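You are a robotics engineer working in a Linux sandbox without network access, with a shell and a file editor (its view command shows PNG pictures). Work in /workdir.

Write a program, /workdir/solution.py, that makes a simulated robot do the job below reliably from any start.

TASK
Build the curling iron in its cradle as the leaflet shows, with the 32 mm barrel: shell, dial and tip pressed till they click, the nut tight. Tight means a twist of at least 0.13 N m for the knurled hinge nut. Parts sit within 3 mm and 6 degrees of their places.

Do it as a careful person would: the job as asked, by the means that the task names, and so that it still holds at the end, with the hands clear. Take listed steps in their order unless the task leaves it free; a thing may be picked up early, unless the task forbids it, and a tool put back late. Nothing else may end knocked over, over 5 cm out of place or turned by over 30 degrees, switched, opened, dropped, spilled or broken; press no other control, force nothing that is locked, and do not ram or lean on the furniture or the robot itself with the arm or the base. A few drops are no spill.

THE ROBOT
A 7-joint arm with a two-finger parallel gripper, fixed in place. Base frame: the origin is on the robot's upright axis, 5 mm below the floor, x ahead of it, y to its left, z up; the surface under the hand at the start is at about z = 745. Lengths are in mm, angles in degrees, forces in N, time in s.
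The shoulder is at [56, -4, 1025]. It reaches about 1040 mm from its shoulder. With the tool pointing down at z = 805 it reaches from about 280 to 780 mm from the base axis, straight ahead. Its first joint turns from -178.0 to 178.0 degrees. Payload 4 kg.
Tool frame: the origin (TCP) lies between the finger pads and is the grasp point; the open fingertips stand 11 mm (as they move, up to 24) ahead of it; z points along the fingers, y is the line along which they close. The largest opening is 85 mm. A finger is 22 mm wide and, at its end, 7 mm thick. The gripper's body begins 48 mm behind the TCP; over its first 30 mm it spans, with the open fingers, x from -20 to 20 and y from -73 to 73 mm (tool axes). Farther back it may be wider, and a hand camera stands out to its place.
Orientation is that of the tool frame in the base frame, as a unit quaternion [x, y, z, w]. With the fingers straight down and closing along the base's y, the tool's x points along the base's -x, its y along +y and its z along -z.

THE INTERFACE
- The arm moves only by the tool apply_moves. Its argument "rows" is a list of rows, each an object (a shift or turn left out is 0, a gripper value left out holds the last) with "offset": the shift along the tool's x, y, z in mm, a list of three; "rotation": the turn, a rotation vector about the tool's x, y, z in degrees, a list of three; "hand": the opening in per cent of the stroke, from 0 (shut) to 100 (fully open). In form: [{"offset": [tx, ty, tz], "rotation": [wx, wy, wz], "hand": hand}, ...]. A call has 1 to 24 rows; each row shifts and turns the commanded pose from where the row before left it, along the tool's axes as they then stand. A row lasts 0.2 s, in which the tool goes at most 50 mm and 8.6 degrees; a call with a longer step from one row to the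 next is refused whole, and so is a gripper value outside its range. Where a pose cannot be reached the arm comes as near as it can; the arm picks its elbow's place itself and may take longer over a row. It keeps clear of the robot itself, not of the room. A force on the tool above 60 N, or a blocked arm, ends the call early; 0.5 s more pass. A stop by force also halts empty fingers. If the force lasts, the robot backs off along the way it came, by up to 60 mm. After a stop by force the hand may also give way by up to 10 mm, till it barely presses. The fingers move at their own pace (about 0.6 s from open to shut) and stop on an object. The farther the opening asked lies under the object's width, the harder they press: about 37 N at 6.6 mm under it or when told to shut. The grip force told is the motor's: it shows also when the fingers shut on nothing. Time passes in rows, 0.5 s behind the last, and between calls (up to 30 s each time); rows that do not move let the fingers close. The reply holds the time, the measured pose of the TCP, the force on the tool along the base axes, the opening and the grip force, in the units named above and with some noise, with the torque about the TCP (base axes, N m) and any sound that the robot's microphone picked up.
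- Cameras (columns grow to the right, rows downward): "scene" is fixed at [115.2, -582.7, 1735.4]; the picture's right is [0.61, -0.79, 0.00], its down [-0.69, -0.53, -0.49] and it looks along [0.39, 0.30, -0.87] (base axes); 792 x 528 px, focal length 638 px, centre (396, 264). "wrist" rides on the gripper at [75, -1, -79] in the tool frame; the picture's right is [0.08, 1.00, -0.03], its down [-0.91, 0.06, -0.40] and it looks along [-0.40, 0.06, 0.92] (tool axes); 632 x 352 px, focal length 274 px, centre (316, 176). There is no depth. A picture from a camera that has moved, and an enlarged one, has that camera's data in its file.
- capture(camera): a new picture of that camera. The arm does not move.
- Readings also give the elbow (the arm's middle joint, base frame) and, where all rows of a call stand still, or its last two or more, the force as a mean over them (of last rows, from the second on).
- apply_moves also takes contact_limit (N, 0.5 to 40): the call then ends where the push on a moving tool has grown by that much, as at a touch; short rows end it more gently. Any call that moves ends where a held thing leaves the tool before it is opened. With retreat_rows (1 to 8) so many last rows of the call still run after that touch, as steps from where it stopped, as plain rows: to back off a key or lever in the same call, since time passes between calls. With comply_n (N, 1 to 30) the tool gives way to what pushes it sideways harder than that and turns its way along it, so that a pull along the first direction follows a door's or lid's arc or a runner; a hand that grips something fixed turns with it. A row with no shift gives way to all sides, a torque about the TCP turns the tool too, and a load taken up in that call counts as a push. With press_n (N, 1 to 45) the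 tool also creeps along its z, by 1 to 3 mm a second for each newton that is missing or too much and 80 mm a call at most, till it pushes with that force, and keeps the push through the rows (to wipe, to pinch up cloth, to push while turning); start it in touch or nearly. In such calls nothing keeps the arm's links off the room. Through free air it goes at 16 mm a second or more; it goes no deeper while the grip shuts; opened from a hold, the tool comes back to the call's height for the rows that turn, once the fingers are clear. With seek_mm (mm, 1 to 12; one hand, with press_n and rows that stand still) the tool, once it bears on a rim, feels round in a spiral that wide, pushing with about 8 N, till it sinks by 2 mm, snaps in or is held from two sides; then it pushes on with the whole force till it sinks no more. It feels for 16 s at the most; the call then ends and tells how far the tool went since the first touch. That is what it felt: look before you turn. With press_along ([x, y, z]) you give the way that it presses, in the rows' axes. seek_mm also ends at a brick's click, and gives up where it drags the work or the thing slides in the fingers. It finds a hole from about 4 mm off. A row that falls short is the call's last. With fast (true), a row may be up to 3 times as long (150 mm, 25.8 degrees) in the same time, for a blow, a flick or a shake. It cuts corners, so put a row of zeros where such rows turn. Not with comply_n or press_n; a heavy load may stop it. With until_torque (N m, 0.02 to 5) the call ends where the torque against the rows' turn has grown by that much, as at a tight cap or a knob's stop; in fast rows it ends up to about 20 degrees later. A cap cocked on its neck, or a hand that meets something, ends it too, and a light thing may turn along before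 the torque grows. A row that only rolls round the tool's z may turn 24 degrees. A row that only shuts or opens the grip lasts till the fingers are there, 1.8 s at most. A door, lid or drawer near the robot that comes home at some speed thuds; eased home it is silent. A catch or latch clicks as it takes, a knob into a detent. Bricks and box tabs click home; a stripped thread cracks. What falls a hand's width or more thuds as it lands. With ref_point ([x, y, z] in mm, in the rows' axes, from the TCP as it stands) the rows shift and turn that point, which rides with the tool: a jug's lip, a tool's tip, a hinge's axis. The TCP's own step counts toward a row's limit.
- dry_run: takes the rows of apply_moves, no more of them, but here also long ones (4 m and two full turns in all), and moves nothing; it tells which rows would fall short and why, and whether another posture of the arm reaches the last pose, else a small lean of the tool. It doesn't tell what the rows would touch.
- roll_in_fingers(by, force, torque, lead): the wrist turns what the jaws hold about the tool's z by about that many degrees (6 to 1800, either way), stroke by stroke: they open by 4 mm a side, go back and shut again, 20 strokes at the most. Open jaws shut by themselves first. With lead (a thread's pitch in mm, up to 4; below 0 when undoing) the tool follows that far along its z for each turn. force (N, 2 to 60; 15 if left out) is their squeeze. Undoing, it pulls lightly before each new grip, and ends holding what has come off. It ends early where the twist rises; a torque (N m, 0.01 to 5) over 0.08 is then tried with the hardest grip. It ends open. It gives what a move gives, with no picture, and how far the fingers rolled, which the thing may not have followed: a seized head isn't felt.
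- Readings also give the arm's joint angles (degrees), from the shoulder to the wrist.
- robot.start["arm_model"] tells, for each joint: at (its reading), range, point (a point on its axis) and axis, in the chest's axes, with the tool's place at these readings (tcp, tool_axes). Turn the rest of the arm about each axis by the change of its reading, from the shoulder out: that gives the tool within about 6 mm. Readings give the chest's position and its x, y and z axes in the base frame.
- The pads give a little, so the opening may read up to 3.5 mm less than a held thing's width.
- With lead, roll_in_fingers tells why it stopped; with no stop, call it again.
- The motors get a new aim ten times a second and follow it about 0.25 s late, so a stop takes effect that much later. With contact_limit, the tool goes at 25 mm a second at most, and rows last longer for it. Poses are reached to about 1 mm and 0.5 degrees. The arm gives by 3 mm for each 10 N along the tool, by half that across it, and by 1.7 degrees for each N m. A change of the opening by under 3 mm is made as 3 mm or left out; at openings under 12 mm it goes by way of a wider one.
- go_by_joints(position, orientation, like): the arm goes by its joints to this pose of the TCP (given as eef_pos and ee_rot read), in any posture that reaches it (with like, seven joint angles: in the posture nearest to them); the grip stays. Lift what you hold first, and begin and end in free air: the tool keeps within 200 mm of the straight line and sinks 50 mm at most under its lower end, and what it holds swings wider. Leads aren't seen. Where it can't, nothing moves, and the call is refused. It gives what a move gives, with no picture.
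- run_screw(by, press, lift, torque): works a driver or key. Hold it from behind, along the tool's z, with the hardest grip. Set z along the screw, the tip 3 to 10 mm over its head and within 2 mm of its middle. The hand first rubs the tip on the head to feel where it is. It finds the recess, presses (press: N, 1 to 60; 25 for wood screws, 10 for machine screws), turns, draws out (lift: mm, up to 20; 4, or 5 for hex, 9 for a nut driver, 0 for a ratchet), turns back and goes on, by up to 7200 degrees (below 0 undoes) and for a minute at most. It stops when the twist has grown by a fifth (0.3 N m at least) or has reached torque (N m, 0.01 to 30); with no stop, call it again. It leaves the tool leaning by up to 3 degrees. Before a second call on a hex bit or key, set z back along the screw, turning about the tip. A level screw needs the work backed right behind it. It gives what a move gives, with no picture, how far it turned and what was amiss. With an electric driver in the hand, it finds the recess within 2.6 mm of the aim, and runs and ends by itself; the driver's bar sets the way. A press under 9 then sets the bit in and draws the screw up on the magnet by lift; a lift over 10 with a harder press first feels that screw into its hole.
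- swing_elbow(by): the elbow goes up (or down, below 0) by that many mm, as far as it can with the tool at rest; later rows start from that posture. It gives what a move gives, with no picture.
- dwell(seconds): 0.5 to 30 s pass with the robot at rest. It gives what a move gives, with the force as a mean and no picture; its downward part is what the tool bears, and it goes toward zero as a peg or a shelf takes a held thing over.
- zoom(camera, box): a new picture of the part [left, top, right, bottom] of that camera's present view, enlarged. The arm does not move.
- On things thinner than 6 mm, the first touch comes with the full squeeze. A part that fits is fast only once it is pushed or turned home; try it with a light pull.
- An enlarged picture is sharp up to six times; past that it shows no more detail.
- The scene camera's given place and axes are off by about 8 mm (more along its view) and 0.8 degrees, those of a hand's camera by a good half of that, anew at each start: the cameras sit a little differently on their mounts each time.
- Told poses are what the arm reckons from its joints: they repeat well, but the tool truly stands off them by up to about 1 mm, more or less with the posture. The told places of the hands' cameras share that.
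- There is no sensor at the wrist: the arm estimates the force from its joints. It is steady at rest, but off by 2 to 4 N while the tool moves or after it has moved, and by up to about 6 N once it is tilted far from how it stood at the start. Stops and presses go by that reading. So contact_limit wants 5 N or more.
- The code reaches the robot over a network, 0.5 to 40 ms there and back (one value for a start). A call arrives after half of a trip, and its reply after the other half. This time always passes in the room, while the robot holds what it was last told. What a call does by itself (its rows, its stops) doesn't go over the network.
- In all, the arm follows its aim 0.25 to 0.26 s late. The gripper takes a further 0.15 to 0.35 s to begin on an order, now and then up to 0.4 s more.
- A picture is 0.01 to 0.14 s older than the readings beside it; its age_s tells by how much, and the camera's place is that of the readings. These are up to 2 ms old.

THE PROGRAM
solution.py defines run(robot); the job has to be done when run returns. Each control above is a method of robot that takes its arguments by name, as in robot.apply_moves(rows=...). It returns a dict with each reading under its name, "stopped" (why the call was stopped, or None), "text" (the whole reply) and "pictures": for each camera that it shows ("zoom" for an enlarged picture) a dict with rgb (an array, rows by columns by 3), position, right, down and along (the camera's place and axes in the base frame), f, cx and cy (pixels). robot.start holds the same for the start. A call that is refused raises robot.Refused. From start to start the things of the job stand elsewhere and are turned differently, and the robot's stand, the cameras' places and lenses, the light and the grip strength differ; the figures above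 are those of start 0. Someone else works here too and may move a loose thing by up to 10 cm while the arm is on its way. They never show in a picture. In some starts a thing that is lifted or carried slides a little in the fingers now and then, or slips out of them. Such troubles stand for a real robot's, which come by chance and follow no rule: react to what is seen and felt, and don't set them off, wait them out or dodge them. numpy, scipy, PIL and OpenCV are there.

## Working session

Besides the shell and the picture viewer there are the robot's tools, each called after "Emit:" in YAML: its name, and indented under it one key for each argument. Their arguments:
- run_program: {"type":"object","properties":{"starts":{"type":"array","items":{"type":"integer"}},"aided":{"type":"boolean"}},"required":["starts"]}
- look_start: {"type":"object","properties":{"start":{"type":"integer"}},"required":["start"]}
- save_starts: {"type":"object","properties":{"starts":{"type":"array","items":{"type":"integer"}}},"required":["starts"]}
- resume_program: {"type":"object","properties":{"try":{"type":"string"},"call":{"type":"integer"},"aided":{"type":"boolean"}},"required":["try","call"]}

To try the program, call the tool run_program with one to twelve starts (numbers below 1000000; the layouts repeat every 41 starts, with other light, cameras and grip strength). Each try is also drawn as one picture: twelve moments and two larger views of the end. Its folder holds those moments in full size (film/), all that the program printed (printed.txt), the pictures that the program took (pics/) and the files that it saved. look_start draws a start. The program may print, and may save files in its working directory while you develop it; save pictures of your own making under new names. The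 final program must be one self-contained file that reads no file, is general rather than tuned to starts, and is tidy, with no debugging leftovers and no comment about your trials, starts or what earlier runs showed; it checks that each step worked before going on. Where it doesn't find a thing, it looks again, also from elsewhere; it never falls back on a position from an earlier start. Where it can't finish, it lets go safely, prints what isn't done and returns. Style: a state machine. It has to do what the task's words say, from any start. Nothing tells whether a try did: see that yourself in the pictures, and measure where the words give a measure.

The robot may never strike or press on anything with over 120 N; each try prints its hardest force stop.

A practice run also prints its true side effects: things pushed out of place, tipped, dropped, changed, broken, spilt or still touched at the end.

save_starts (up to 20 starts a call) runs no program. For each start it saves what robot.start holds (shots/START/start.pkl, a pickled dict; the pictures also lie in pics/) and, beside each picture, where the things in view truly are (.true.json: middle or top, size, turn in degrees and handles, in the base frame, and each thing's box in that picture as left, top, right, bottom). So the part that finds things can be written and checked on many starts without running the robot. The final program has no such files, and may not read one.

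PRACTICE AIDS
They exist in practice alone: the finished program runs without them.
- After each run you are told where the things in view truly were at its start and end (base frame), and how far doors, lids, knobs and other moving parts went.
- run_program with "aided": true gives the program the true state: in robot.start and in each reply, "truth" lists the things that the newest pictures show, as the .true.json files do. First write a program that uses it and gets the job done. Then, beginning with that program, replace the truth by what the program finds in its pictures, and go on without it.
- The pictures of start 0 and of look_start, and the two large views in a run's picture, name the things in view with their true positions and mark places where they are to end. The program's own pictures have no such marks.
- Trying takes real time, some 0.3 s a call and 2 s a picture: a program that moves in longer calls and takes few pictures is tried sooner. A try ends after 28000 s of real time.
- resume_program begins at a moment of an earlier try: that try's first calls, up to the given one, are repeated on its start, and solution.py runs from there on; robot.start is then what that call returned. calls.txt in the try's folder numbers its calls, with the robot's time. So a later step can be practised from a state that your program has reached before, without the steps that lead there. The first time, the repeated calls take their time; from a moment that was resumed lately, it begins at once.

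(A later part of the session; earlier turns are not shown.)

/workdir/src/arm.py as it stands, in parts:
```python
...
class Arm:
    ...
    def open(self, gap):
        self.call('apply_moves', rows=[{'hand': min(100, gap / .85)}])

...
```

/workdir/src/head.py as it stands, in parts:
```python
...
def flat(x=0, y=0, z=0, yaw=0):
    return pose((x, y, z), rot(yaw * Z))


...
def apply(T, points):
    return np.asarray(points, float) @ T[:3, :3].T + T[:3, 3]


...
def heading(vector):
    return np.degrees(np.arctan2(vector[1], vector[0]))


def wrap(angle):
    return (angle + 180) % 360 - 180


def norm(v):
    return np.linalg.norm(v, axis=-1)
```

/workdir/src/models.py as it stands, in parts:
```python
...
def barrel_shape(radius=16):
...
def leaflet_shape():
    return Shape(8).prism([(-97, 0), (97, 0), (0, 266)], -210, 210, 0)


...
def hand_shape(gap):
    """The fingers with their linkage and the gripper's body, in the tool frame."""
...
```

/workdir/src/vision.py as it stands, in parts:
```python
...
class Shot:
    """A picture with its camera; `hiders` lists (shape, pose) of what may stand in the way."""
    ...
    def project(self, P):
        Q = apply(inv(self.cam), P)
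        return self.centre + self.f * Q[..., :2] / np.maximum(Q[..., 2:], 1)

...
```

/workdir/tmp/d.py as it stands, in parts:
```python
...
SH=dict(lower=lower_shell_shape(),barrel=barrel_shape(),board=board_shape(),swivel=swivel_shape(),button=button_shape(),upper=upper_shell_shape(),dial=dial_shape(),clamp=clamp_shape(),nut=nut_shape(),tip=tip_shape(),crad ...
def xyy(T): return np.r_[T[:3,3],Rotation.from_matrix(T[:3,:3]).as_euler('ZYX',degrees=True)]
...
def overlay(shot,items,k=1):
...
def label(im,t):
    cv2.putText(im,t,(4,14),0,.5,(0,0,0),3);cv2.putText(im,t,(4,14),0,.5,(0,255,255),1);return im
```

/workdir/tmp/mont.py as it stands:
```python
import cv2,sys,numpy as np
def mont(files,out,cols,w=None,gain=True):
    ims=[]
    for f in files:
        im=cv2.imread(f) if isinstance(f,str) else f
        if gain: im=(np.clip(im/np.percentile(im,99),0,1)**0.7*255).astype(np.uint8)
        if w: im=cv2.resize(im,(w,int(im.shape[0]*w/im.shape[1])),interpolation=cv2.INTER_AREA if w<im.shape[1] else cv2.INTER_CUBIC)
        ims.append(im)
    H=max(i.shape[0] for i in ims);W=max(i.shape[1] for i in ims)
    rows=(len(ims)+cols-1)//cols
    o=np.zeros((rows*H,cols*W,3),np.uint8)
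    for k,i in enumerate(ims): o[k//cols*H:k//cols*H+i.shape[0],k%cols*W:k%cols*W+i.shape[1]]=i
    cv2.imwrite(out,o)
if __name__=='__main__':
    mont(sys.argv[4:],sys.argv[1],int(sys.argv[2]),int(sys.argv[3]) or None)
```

Emit:
run_program:
  starts: [11,12,13,14,15,16,17,18,19]
  aided: true

```text
start 11: the program ran to its end; ended at 22 s after 21 calls; force stops 0; side effects: none; picture: runs/019_start11/film.png
truly, at the start (base frame, mm): lower handle shell middle [691.0, -428.0, 762.0], turned -137.0 degrees; medium barrel middle [492.0, 262.0, 754.0], turned 89.0 degrees; control board middle [355.0, -567.0, 755.0], turned -108.0 degrees; cord swivel middle [664.0, -241.0, 746.0], turned -23.0 degrees; power button middle [328.0, 130.0, 747.0], turned 104.0 degrees; iron clamp middle [380.0, -172.0, 751.0], turned 90.0 degrees; upper handle shell middle [498.0, -458.0, 746.0], turned -43.0 degrees; heat dial middle [353.0, 29.0, 744.0], turned -87.0 degrees; knurled hinge nut middle [424.0, -336.0, 744.0], turned -102.0 degrees; cool tip middle [315.0, 345.0, 753.0], turned -148.0 degrees
truly, at the end (base frame, mm): lower handle shell middle [691.0, -428.0, 762.0], turned -137.0 degrees; medium barrel middle [492.0, 262.0, 754.0], turned 89.0 degrees; control board middle [355.0, -567.0, 755.0], turned -108.0 degrees; cord swivel middle [664.0, -241.0, 746.0], turned -23.0 degrees; power button middle [328.0, 130.0, 747.0], turned 104.0 degrees; iron clamp middle [380.0, -172.0, 751.0], turned 90.0 degrees; upper handle shell middle [498.0, -458.0, 746.0], turned -43.0 degrees; heat dial middle [353.0, 29.0, 744.0], turned -87.0 degrees; knurled hinge nut middle [424.0, -336.0, 744.0], turned -102.0 degrees; cool tip middle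 [315.0, 345.0, 753.0], turned -148.0 degrees
9.1 21.6 [-31.3, -26.7, -21.2, -13.3, -7.5, -1.8, 3.7, 12.0, 17.9]

start 12: the program ran to its end; ended at 24 s after 20 calls; force stops 0; side effects: none; picture: runs/019_start12/film.png
truly, at the start (base frame, mm): lower handle shell middle [442.0, -508.0, 764.0], turned -139.0 degrees; medium barrel middle [627.0, -130.0, 756.0], turned 38.0 degrees; control board middle [129.0, -568.0, 757.0], turned 177.0 degrees; cord swivel middle [62.0, -692.0, 748.0], turned 76.0 degrees; power button middle [2.0, -529.0, 749.0], turned 6.0 degrees; iron clamp middle [205.0, -394.0, 753.0], turned -124.0 degrees; upper handle shell middle [159.0, -810.0, 748.0], turned 24.0 degrees; heat dial middle [238.0, -217.0, 746.0], turned -149.0 degrees; knurled hinge nut middle [335.0, -209.0, 746.0], turned -5.0 degrees; cool tip middle [587.0, 1.0, 755.0], turned 138.0 degrees; thin barrel middle [561.0, -88.0, 754.0], turned 37.0 degrees; thick barrel middle [679.0, -273.0, 759.0], turned 85.0 degrees; leaflet middle [554.0, -610.0, 872.0], turned -138.0 degrees
truly, at the end (base frame, mm): lower handle shell middle [442.0, -508.0, 764.0], turned -139.0 degrees; medium barrel middle [627.0, -130.0, 756.0], turned 38.0 degrees; control board middle [129.0, -568.0, 757.0], turned 177.0 degrees; cord swivel middle [62.0, -692.0, 748.0], turned 76.0 degrees; power button middle [2.0, -529.0, 749.0], turned 6.0 degrees; iron clamp middle [205.0, -394.0, 753.0], turned -124.0 degrees; upper handle shell middle [159.0, -810.0, 748.0], turned 24.0 degrees; heat dial middle [238.0, -217.0, 746.0], turned -149.0 degrees; knurled hinge nut middle [335.0, -209.0, 746.0], turned -5.0 degrees
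9.3 23.5 [-27.9, -21.0, -15.5, -10.0, -4.2, 3.6, 8.9, 16.8, 22.6]

start 13: the program ran to its end; ended at 25 s after 21 calls; force stops 0; side effects: none; picture: runs/019_start13/film.png
truly, at the start (base frame, mm): lower handle shell middle [633.0, -328.0, 768.0], turned 108.0 degrees; medium barrel middle [481.0, 297.0, 760.0], turned 92.0 degrees; control board middle [493.0, -420.0, 761.0], turned -99.0 degrees; cord swivel middle [410.0, -252.0, 752.0], turned 65.0 degrees; power button middle [391.0, 455.0, 753.0], turned 41.0 degrees; iron clamp middle [366.0, -20.0, 757.0], turned -60.0 degrees; upper handle shell middle [497.0, -542.0, 752.0], turned 180.0 degrees; heat dial middle [347.0, 187.0, 750.0], turned -146.0 degrees; knurled hinge nut middle [773.0, -424.0, 750.0], turned -66.0 degrees; cool tip middle [336.0, 288.0, 759.0], turned -158.0 degrees
truly, at the end (base frame, mm): lower handle shell middle [633.0, -328.0, 768.0], turned 108.0 degrees; medium barrel middle [481.0, 297.0, 760.0], turned 92.0 degrees; control board middle [493.0, -420.0, 761.0], turned -99.0 degrees; cord swivel middle [410.0, -252.0, 752.0], turned 65.0 degrees; power button middle [391.0, 455.0, 753.0], turned 41.0 degrees; iron clamp middle [366.0, -20.0, 757.0], turned -60.0 degrees; upper handle shell middle [497.0, -542.0, 752.0], turned 180.0 degrees; heat dial middle [347.0, 187.0, 750.0], turned -146.0 degrees; knurled hinge nut middle [773.0, -424.0, 750.0], turned -66.0 degrees; cool tip middle [336.0, 288.0, 759.0], turned -158.0 degrees
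10.1 24.9 [-31.1, -26.3, -21.1, -15.2, -7.0, -1.2, 4.5, 10.4, 18.5]

start 14: the program ran to its end; ended at 25 s after 20 calls; force stops 0; side effects: none; picture: runs/019_start14/film.png
truly, at the start (base frame, mm): lower handle shell middle [537.0, -378.0, 763.0], turned -85.0 degrees; medium barrel middle [494.0, 256.0, 755.0], turned 84.0 degrees; control board middle [286.0, -389.0, 756.0], turned -150.0 degrees; cord swivel middle [443.0, -406.0, 747.0], turned 39.0 degrees; power button middle [388.0, 424.0, 748.0], turned -167.0 degrees; iron clamp middle [385.0, -132.0, 752.0], turned 91.0 degrees; upper handle shell middle [301.0, -514.0, 747.0], turned -167.0 degrees; heat dial middle [355.0, -403.0, 745.0], turned 147.0 degrees; knurled hinge nut middle [413.0, 93.0, 745.0], turned 130.0 degrees; cool tip middle [398.0, 364.0, 754.0], turned 175.0 degrees; leaflet middle [785.0, -172.0, 871.0], turned -102.0 degrees
truly, at the end (base frame, mm): lower handle shell middle [537.0, -378.0, 763.0], turned -85.0 degrees; medium barrel middle [494.0, 256.0, 755.0], turned 84.0 degrees; control board middle [286.0, -389.0, 756.0], turned -150.0 degrees; cord swivel middle [443.0, -406.0, 747.0], turned 39.0 degrees; power button middle [388.0, 424.0, 748.0], turned -167.0 degrees; iron clamp middle [385.0, -132.0, 752.0], turned 91.0 degrees; upper handle shell middle [301.0, -514.0, 747.0], turned -167.0 degrees; heat dial middle [355.0, -403.0, 745.0], turned 147.0 degrees; knurled hinge nut middle [413.0, 93.0, 745.0], turned 130.0 degrees; cool tip middle [398.0, 364.0, 754.0], turned 175.0 degrees
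10.3 24.6 [-28.1, -23.1, -18.1, -10.2, -4.6, 1.0, 8.9, 14.5, 20.1]

start 15: the program ran to its end; ended at 32 s after 20 calls; force stops 0; side effects: none; picture: runs/019_start15/film.png
truly, at the start (base frame, mm): lower handle shell middle [487.0, -670.0, 764.0], turned 99.0 degrees; medium barrel middle [701.0, 15.0, 756.0], turned 59.0 degrees; control board middle [317.0, -489.0, 758.0], turned -141.0 degrees; cord swivel middle [285.0, -371.0, 749.0], turned 149.0 degrees; power button middle [609.0, -74.0, 749.0], turned 27.0 degrees; iron clamp middle [412.0, -185.0, 753.0], turned 51.0 degrees; upper handle shell middle [372.0, -579.0, 748.0], turned -105.0 degrees; heat dial middle [165.0, -465.0, 747.0], turned 140.0 degrees; knurled hinge nut middle [654.0, -256.0, 747.0], turned 159.0 degrees; cool tip middle [619.0, 97.0, 755.0], turned 164.0 degrees; thin barrel middle [639.0, 37.0, 755.0], turned 55.0 degrees
truly, at the end (base frame, mm): lower handle shell middle [487.0, -670.0, 764.0], turned 99.0 degrees; control board middle [317.0, -489.0, 758.0], turned -141.0 degrees; cord swivel middle [285.0, -371.0, 749.0], turned 149.0 degrees; upper handle shell middle [372.0, -579.0, 748.0], turned -105.0 degrees; heat dial middle [165.0, -465.0, 747.0], turned 140.0 degrees; knurled hinge nut middle [654.0, -256.0, 747.0], turned 159.0 degrees
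17.6 32.3 [-18.9, -14.0, -6.8, -1.4, 6.2, 11.5, 18.9, 24.2, 31.4]

start 16: the program ran to its end; ended at 24 s after 21 calls; force stops 0; side effects: none; picture: runs/019_start16/film.png
truly, at the start (base frame, mm): lower handle shell middle [609.0, -425.0, 771.0], turned 73.0 degrees; medium barrel middle [690.0, 47.0, 763.0], turned 58.0 degrees; control board middle [329.0, -458.0, 764.0], turned -147.0 degrees; cord swivel middle [301.0, -235.0, 755.0], turned -120.0 degrees; power button middle [474.0, 34.0, 756.0], turned -74.0 degrees; iron clamp middle [448.0, -209.0, 760.0], turned -125.0 degrees; upper handle shell middle [437.0, -710.0, 755.0], turned -39.0 degrees; heat dial middle [371.0, -174.0, 754.0], turned 40.0 degrees; knurled hinge nut middle [323.0, -370.0, 754.0], turned -93.0 degrees; cool tip middle [572.0, 182.0, 762.0], turned 152.0 degrees
truly, at the end (base frame, mm): lower handle shell middle [609.0, -425.0, 771.0], turned 73.0 degrees; medium barrel middle [690.0, 47.0, 763.0], turned 58.0 degrees; control board middle [329.0, -458.0, 764.0], turned -147.0 degrees; cord swivel middle [301.0, -235.0, 755.0], turned -120.0 degrees; power button middle [474.0, 34.0, 756.0], turned -74.0 degrees; iron clamp middle [448.0, -209.0, 760.0], turned -125.0 degrees; upper handle shell middle [437.0, -710.0, 755.0], turned -39.0 degrees; heat dial middle [371.0, -174.0, 754.0], turned 40.0 degrees; knurled hinge nut middle [323.0, -370.0, 754.0], turned -93.0 degrees; cool tip middle [572.0, 182.0, 762.0], turned 152.0 degrees
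10.3 24.1 [-31.2, -26.3, -20.9, -15.2, -8.9, -1.0, 4.9, 11.0, 16.7]

start 17: the program ran to its end; ended at 23 s after 21 calls; force stops 0; side effects: none; picture: runs/019_start17/film.png
truly, at the start (base frame, mm): lower handle shell middle [456.0, -531.0, 760.0], turned -96.0 degrees; medium barrel middle [586.0, 138.0, 752.0], turned 71.0 degrees; control board middle [638.0, -521.0, 753.0], turned -8.0 degrees; cord swivel middle [224.0, -525.0, 744.0], turned -70.0 degrees; power button middle [292.0, -212.0, 745.0], turned 90.0 degrees; iron clamp middle [386.0, -188.0, 749.0], turned -101.0 degrees; upper handle shell middle [320.0, -406.0, 744.0], turned -5.0 degrees; heat dial middle [593.0, -208.0, 742.0], turned -87.0 degrees; knurled hinge nut middle [403.0, 32.0, 742.0], turned 73.0 degrees; cool tip middle [420.0, 121.0, 751.0], turned 177.0 degrees
truly, at the end (base frame, mm): lower handle shell middle [456.0, -531.0, 760.0], turned -96.0 degrees; medium barrel middle [586.0, 138.0, 752.0], turned 71.0 degrees; control board middle [638.0, -521.0, 753.0], turned -8.0 degrees; cord swivel middle [224.0, -525.0, 744.0], turned -70.0 degrees; power button middle [292.0, -212.0, 745.0], turned 90.0 degrees; iron clamp middle [386.0, -188.0, 749.0], turned -101.0 degrees; upper handle shell middle [320.0, -406.0, 744.0], turned -5.0 degrees; knurled hinge nut middle [403.0, 32.0, 742.0], turned 73.0 degrees; cool tip middle [420.0, 121.0, 751.0], turned 177.0 degrees
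10.2 22.7 [-30.8, -26.2, -20.7, -14.9, -8.9, -0.9, 5.0, 10.8, 17.0]

start 18: the program ran to its end; ended at 24 s after 21 calls; force stops 0; side effects: none; picture: runs/019_start18/film.png
truly, at the start (base frame, mm): lower handle shell middle [353.0, -728.0, 765.0], turned 11.0 degrees; medium barrel middle [708.0, -10.0, 757.0], turned 51.0 degrees; control board middle [227.0, -471.0, 759.0], turned -144.0 degrees; cord swivel middle [288.0, -372.0, 750.0], turned -16.0 degrees; power button middle [525.0, 18.0, 750.0], turned 141.0 degrees; iron clamp middle [427.0, -213.0, 754.0], turned -118.0 degrees; upper handle shell middle [204.0, -637.0, 749.0], turned -50.0 degrees; heat dial middle [318.0, -516.0, 748.0], turned -101.0 degrees; knurled hinge nut middle [585.0, 98.0, 748.0], turned 171.0 degrees; cool tip middle [680.0, 112.0, 756.0], turned 170.0 degrees
truly, at the end (base frame, mm): lower handle shell middle [353.0, -728.0, 765.0], turned 11.0 degrees; medium barrel middle [708.0, -10.0, 757.0], turned 51.0 degrees; control board middle [227.0, -471.0, 759.0], turned -144.0 degrees; cord swivel middle [288.0, -372.0, 750.0], turned -16.0 degrees; power button middle [525.0, 18.0, 750.0], turned 141.0 degrees; iron clamp middle [427.0, -213.0, 754.0], turned -118.0 degrees; upper handle shell middle [204.0, -637.0, 749.0], turned -50.0 degrees; heat dial middle [318.0, -516.0, 748.0], turned -101.0 degrees; knurled hinge nut middle [585.0, 98.0, 748.0], turned 171.0 degrees; cool tip middle [680.0, 112.0, 756.0], turned 170.0 degrees
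9.6 24.4 [-32.3, -25.4, -20.1, -14.4, -8.9, -0.9, 4.7, 10.3, 17.0]

start 19: the program ran to its end; ended at 25 s after 21 calls; force stops 0; side effects: none; picture: runs/019_start19/film.png
truly, at the start (base frame, mm): lower handle shell middle [405.0, -754.0, 761.0], turned -53.0 degrees; medium barrel middle [507.0, -104.0, 753.0], turned 57.0 degrees; control board middle [330.0, -575.0, 754.0], turned 42.0 degrees; cord swivel middle [9.0, -465.0, 745.0], turned 109.0 degrees; power button middle [326.0, -142.0, 746.0], turned -45.0 degrees; iron clamp middle [299.0, -95.0, 750.0], turned 62.0 degrees; upper handle shell middle [121.0, -448.0, 745.0], turned -120.0 degrees; heat dial middle [505.0, 96.0, 743.0], turned -130.0 degrees; knurled hinge nut middle [236.0, -591.0, 743.0], turned 151.0 degrees; cool tip middle [452.0, 58.0, 752.0], turned 178.0 degrees; leaflet middle [558.0, -534.0, 869.0], turned -126.0 degrees; thin barrel middle [434.0, -43.0, 751.0], turned 44.0 degrees; thick barrel middle [619.0, -122.0, 756.0], turned 43.0 degrees
truly, at the end (base frame, mm): lower handle shell middle [405.0, -754.0, 761.0], turned -53.0 degrees; medium barrel middle [507.0, -104.0, 753.0], turned 57.0 degrees; control board middle [330.0, -575.0, 754.0], turned 42.0 degrees; cord swivel middle [9.0, -465.0, 745.0], turned 109.0 degrees; power button middle [326.0, -142.0, 746.0], turned -45.0 degrees; iron clamp middle [299.0, -95.0, 750.0], turned 62.0 degrees; upper handle shell middle [121.0, -448.0, 745.0], turned -120.0 degrees; heat dial middle [505.0, 96.0, 743.0], turned -130.0 degrees; knurled hinge nut middle [236.0, -591.0, 743.0], turned 151.0 degrees; cool tip middle [452.0, 58.0, 752.0], turned 178.0 degrees
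10.1 24.9 [-32.0, -26.9, -19.5, -14.3, -8.2, -2.3, 5.6, 11.8, 17.6]
```

```bash
cd /workdir && mkdir -p data && for d in runs/*/survey.pkl; do s=$(dirname $d | sed 's/.*start//'); cp $d data/survey$s.pkl; done; ls data; cat > tmp/s1.py <<'E'
exec(open('/workdir/tmp/d.py').read())
ims=[]
for s in (13,19):
    for p in pickle.load(open(f'data/survey{s}.pkl','rb')): ims.append(np.ascontiguousarray(p['rgb'][...,::-1]))
mont(ims,'tmp/a.png',3,gain=False)
E
python3 tmp/s1.py
```

```text
survey0.pkl
survey1.pkl
survey10.pkl
survey11.pkl
survey12.pkl
survey13.pkl
survey14.pkl
survey15.pkl
survey16.pkl
survey17.pkl
survey18.pkl
survey19.pkl
survey2.pkl
survey3.pkl
survey4.pkl
survey5.pkl
survey6.pkl
survey7.pkl
survey8.pkl
survey9.pkl
```

View /workdir/tmp/a.png

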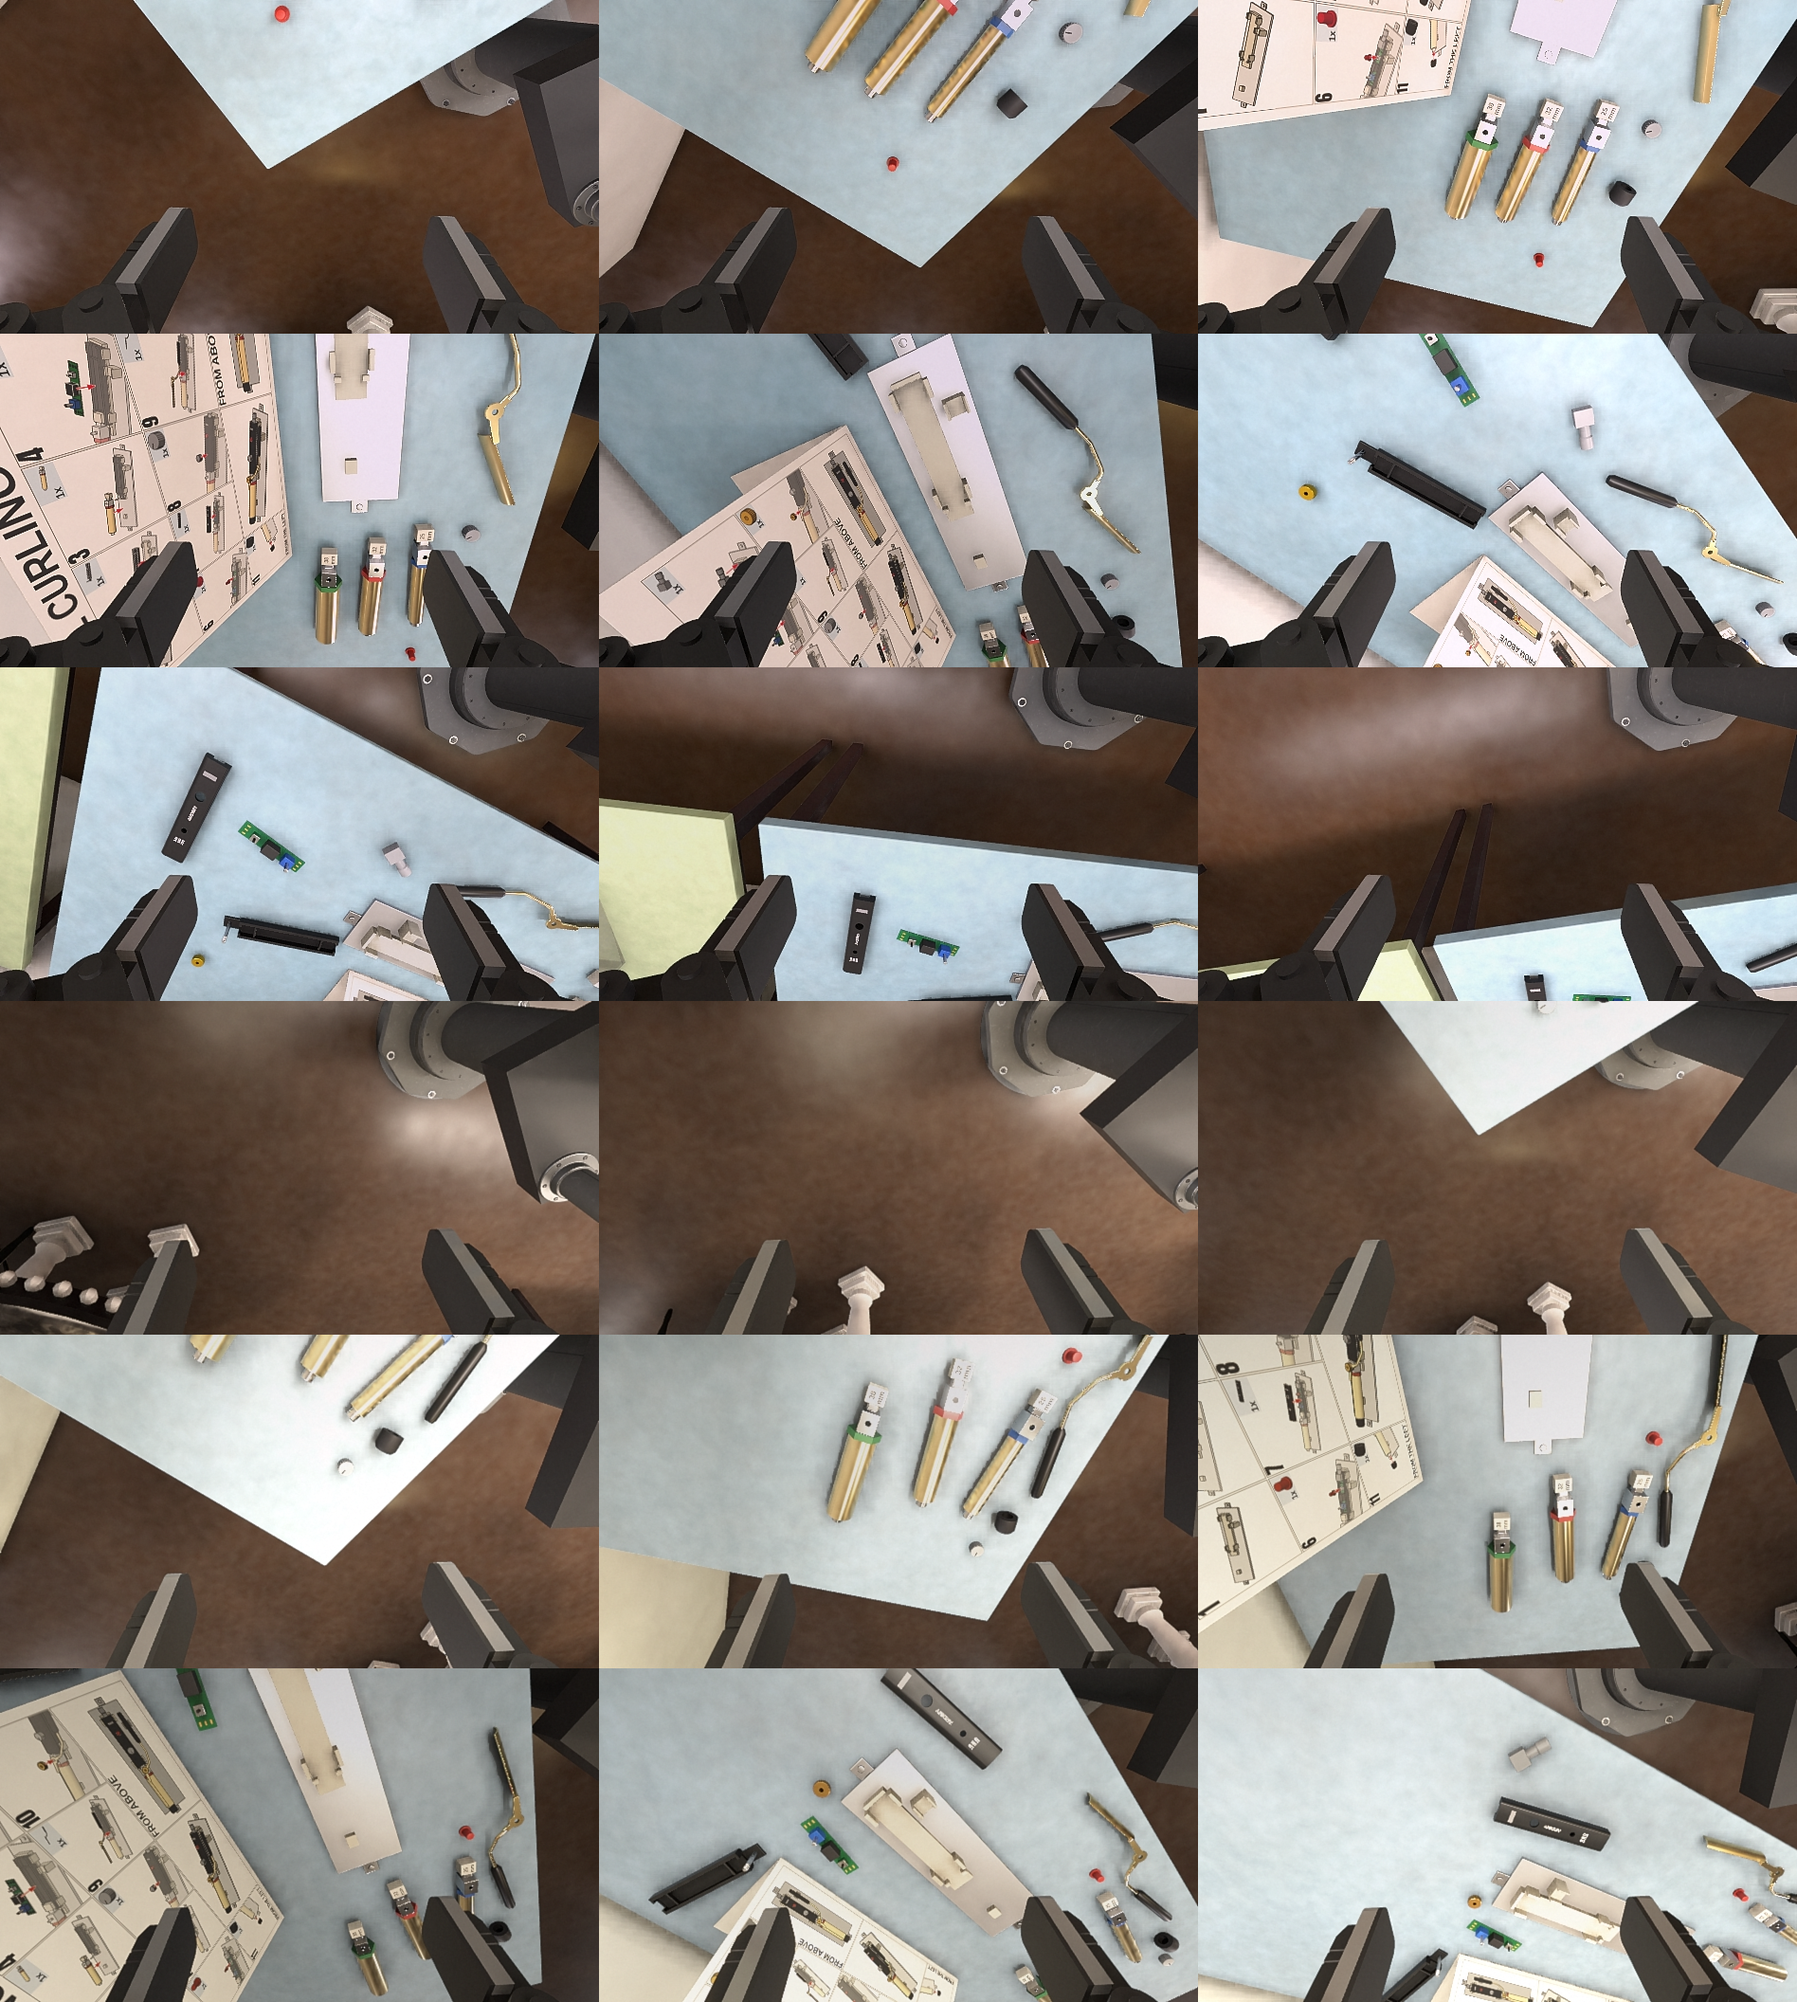

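```bash
cd /workdir && cat >> tmp/d.py <<'E'

NAMES={'lower handle shell':('lower',flat(14,0)),'medium barrel':('barrel',flat(yaw=180)@flat(57)),'thin barrel':('thin',flat(yaw=180)@flat(57)),'thick barrel':('thick',flat(yaw=180)@flat(57)),'control board':('board',flat()),'cord swivel':('swivel',flat(-15.5)),'power button':('button',flat()),'iron clamp':('clamp',flat(-23,16.5)),'upper handle shell':('upper',flat()),'heat dial':('dial',flat()),'knurled hinge nut':('nut',flat()),'cool tip':('tip',flat()),'leaflet':('leaflet',flat())}
SH.update(thin=barrel_shape(12.5),thick=barrel_shape(19),leaflet=leaflet_shape())
def survey(s,fix=np.eye(4)):
    P=pickle.load(open(f'/workdir/data/survey{s}.pkl','rb'));tr={}
    for p in P:
        for t in p['truth'] or []: tr[t['name']]=t
    z=np.median([t['foot_top_z'][0] for n,t in tr.items() if n in NAMES])
    T={NAMES[n][0]:flat(*t['centre'][:2],z,t['yaw'])@NAMES[n][1] for n,t in tr.items() if n in NAMES}
    shots=[Shot(p,fix,[(hand_shape(round(p['gap'])),p['T'])]) for p in P]
    return shots,T,z,tr
E
cat > tmp/s2.py <<'E'
exec(open('/workdir/tmp/d.py').read())
ims=[];names=set()
for s in range(20):
    shots,T,z,tr=survey(s);names|=set(tr)
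    L=T['leaflet']
    i=np.argmin([norm(sh.project(apply(L,(0,-200,0)))-(316,130)) for sh in shots])
    ims.append(label(overlay(shots[i],[(SH['leaflet'],L)]),str(s)) if s%5==0 else label(np.ascontiguousarray(shots[i].rgb[...,::-1]),str(s)))
    print(s,z,set(n[0] for n in NAMES.values())-set(T),tr['leaflet']['size'],xyy(L)[[0,1,3]],'r %.0f'%norm(L[:2,3]-(60,0)),'rel yaw %.0f'%wrap(xyy(L)[3]-heading(L[:2,3]-(60,0))))
print(names)
mont(ims,'tmp/a.png',4,w=490,gain=False)
E
python3 tmp/s2.py
```

```text
0 745.0 set() [420.0, 193.0, 265.0] [ 846. -236. -104.] r 821 rel yaw -87
1 740.0 set() [420.0, 193.0, 265.0] [752. -81. -90.] r 697 rel yaw -83
2 738.0 set() [420.0, 193.0, 265.0] [ 758. -151.  -82.] r 714 rel yaw -70
3 732.0 set() [420.0, 193.0, 265.0] [ 762. -442. -121.] r 830 rel yaw -89
4 739.0 set() [420.0, 193.0, 265.0] [ 578. -607. -132.] r 798 rel yaw -82
5 745.0 set() [420.0, 193.0, 265.0] [ 641. -498. -129.] r 765 rel yaw -88
6 740.0 set() [420.0, 193.0, 265.0] [ 646. -366. -118.] r 691 rel yaw -86
7 732.0 set() [420.0, 193.0, 265.0] [ 642. -520. -123.] r 780 rel yaw -81
8 740.0 set() [420.0, 193.0, 265.0] [ 666. -609. -122.] r 859 rel yaw -77
9 732.0 set() [420.0, 193.0, 265.0] [ 847. -129. -113.] r 798 rel yaw -104
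10 744.0 set() [420.0, 193.0, 265.0] [ 812. -429. -123.] r 866 rel yaw -93
11 737.0 set() [420.0, 193.0, 265.0] [ 801. -104.  -88.] r 748 rel yaw -80
12 739.0 set() [420.0, 193.0, 265.0] [ 554. -610. -138.] r 785 rel yaw -87
13 743.0 set() [420.0, 193.0, 265.0] [723.  38. -86.] r 664 rel yaw -89
14 738.0 set() [420.0, 193.0, 265.0] [ 785. -172. -102.] r 745 rel yaw -89
15 740.0 set() [420.0, 193.0, 265.0] [ 750. -470. -125.] r 835 rel yaw -91
16 747.0 set() [420.0, 193.0, 265.0] [ 816. -368. -117.] r 841 rel yaw -91
17 735.0 set() [420.0, 193.0, 265.0] [ 755. -182. -103.] r 718 rel yaw -88
18 741.0 set() [420.0, 193.0, 265.0] [ 633. -471. -136.] r 742 rel yaw -97
19 736.0 set() [420.0, 193.0, 265.0] [ 558. -534. -126.] r 730 rel yaw -79
{'heat dial', 'power button', 'lower handle shell', 'thick barrel', 'cool tip', 'medium barrel', 'cord swivel', 'iron clamp', 'control board', 'upper handle shell', 'leaflet', 'thin barrel', 'knurled hinge nut'}
```

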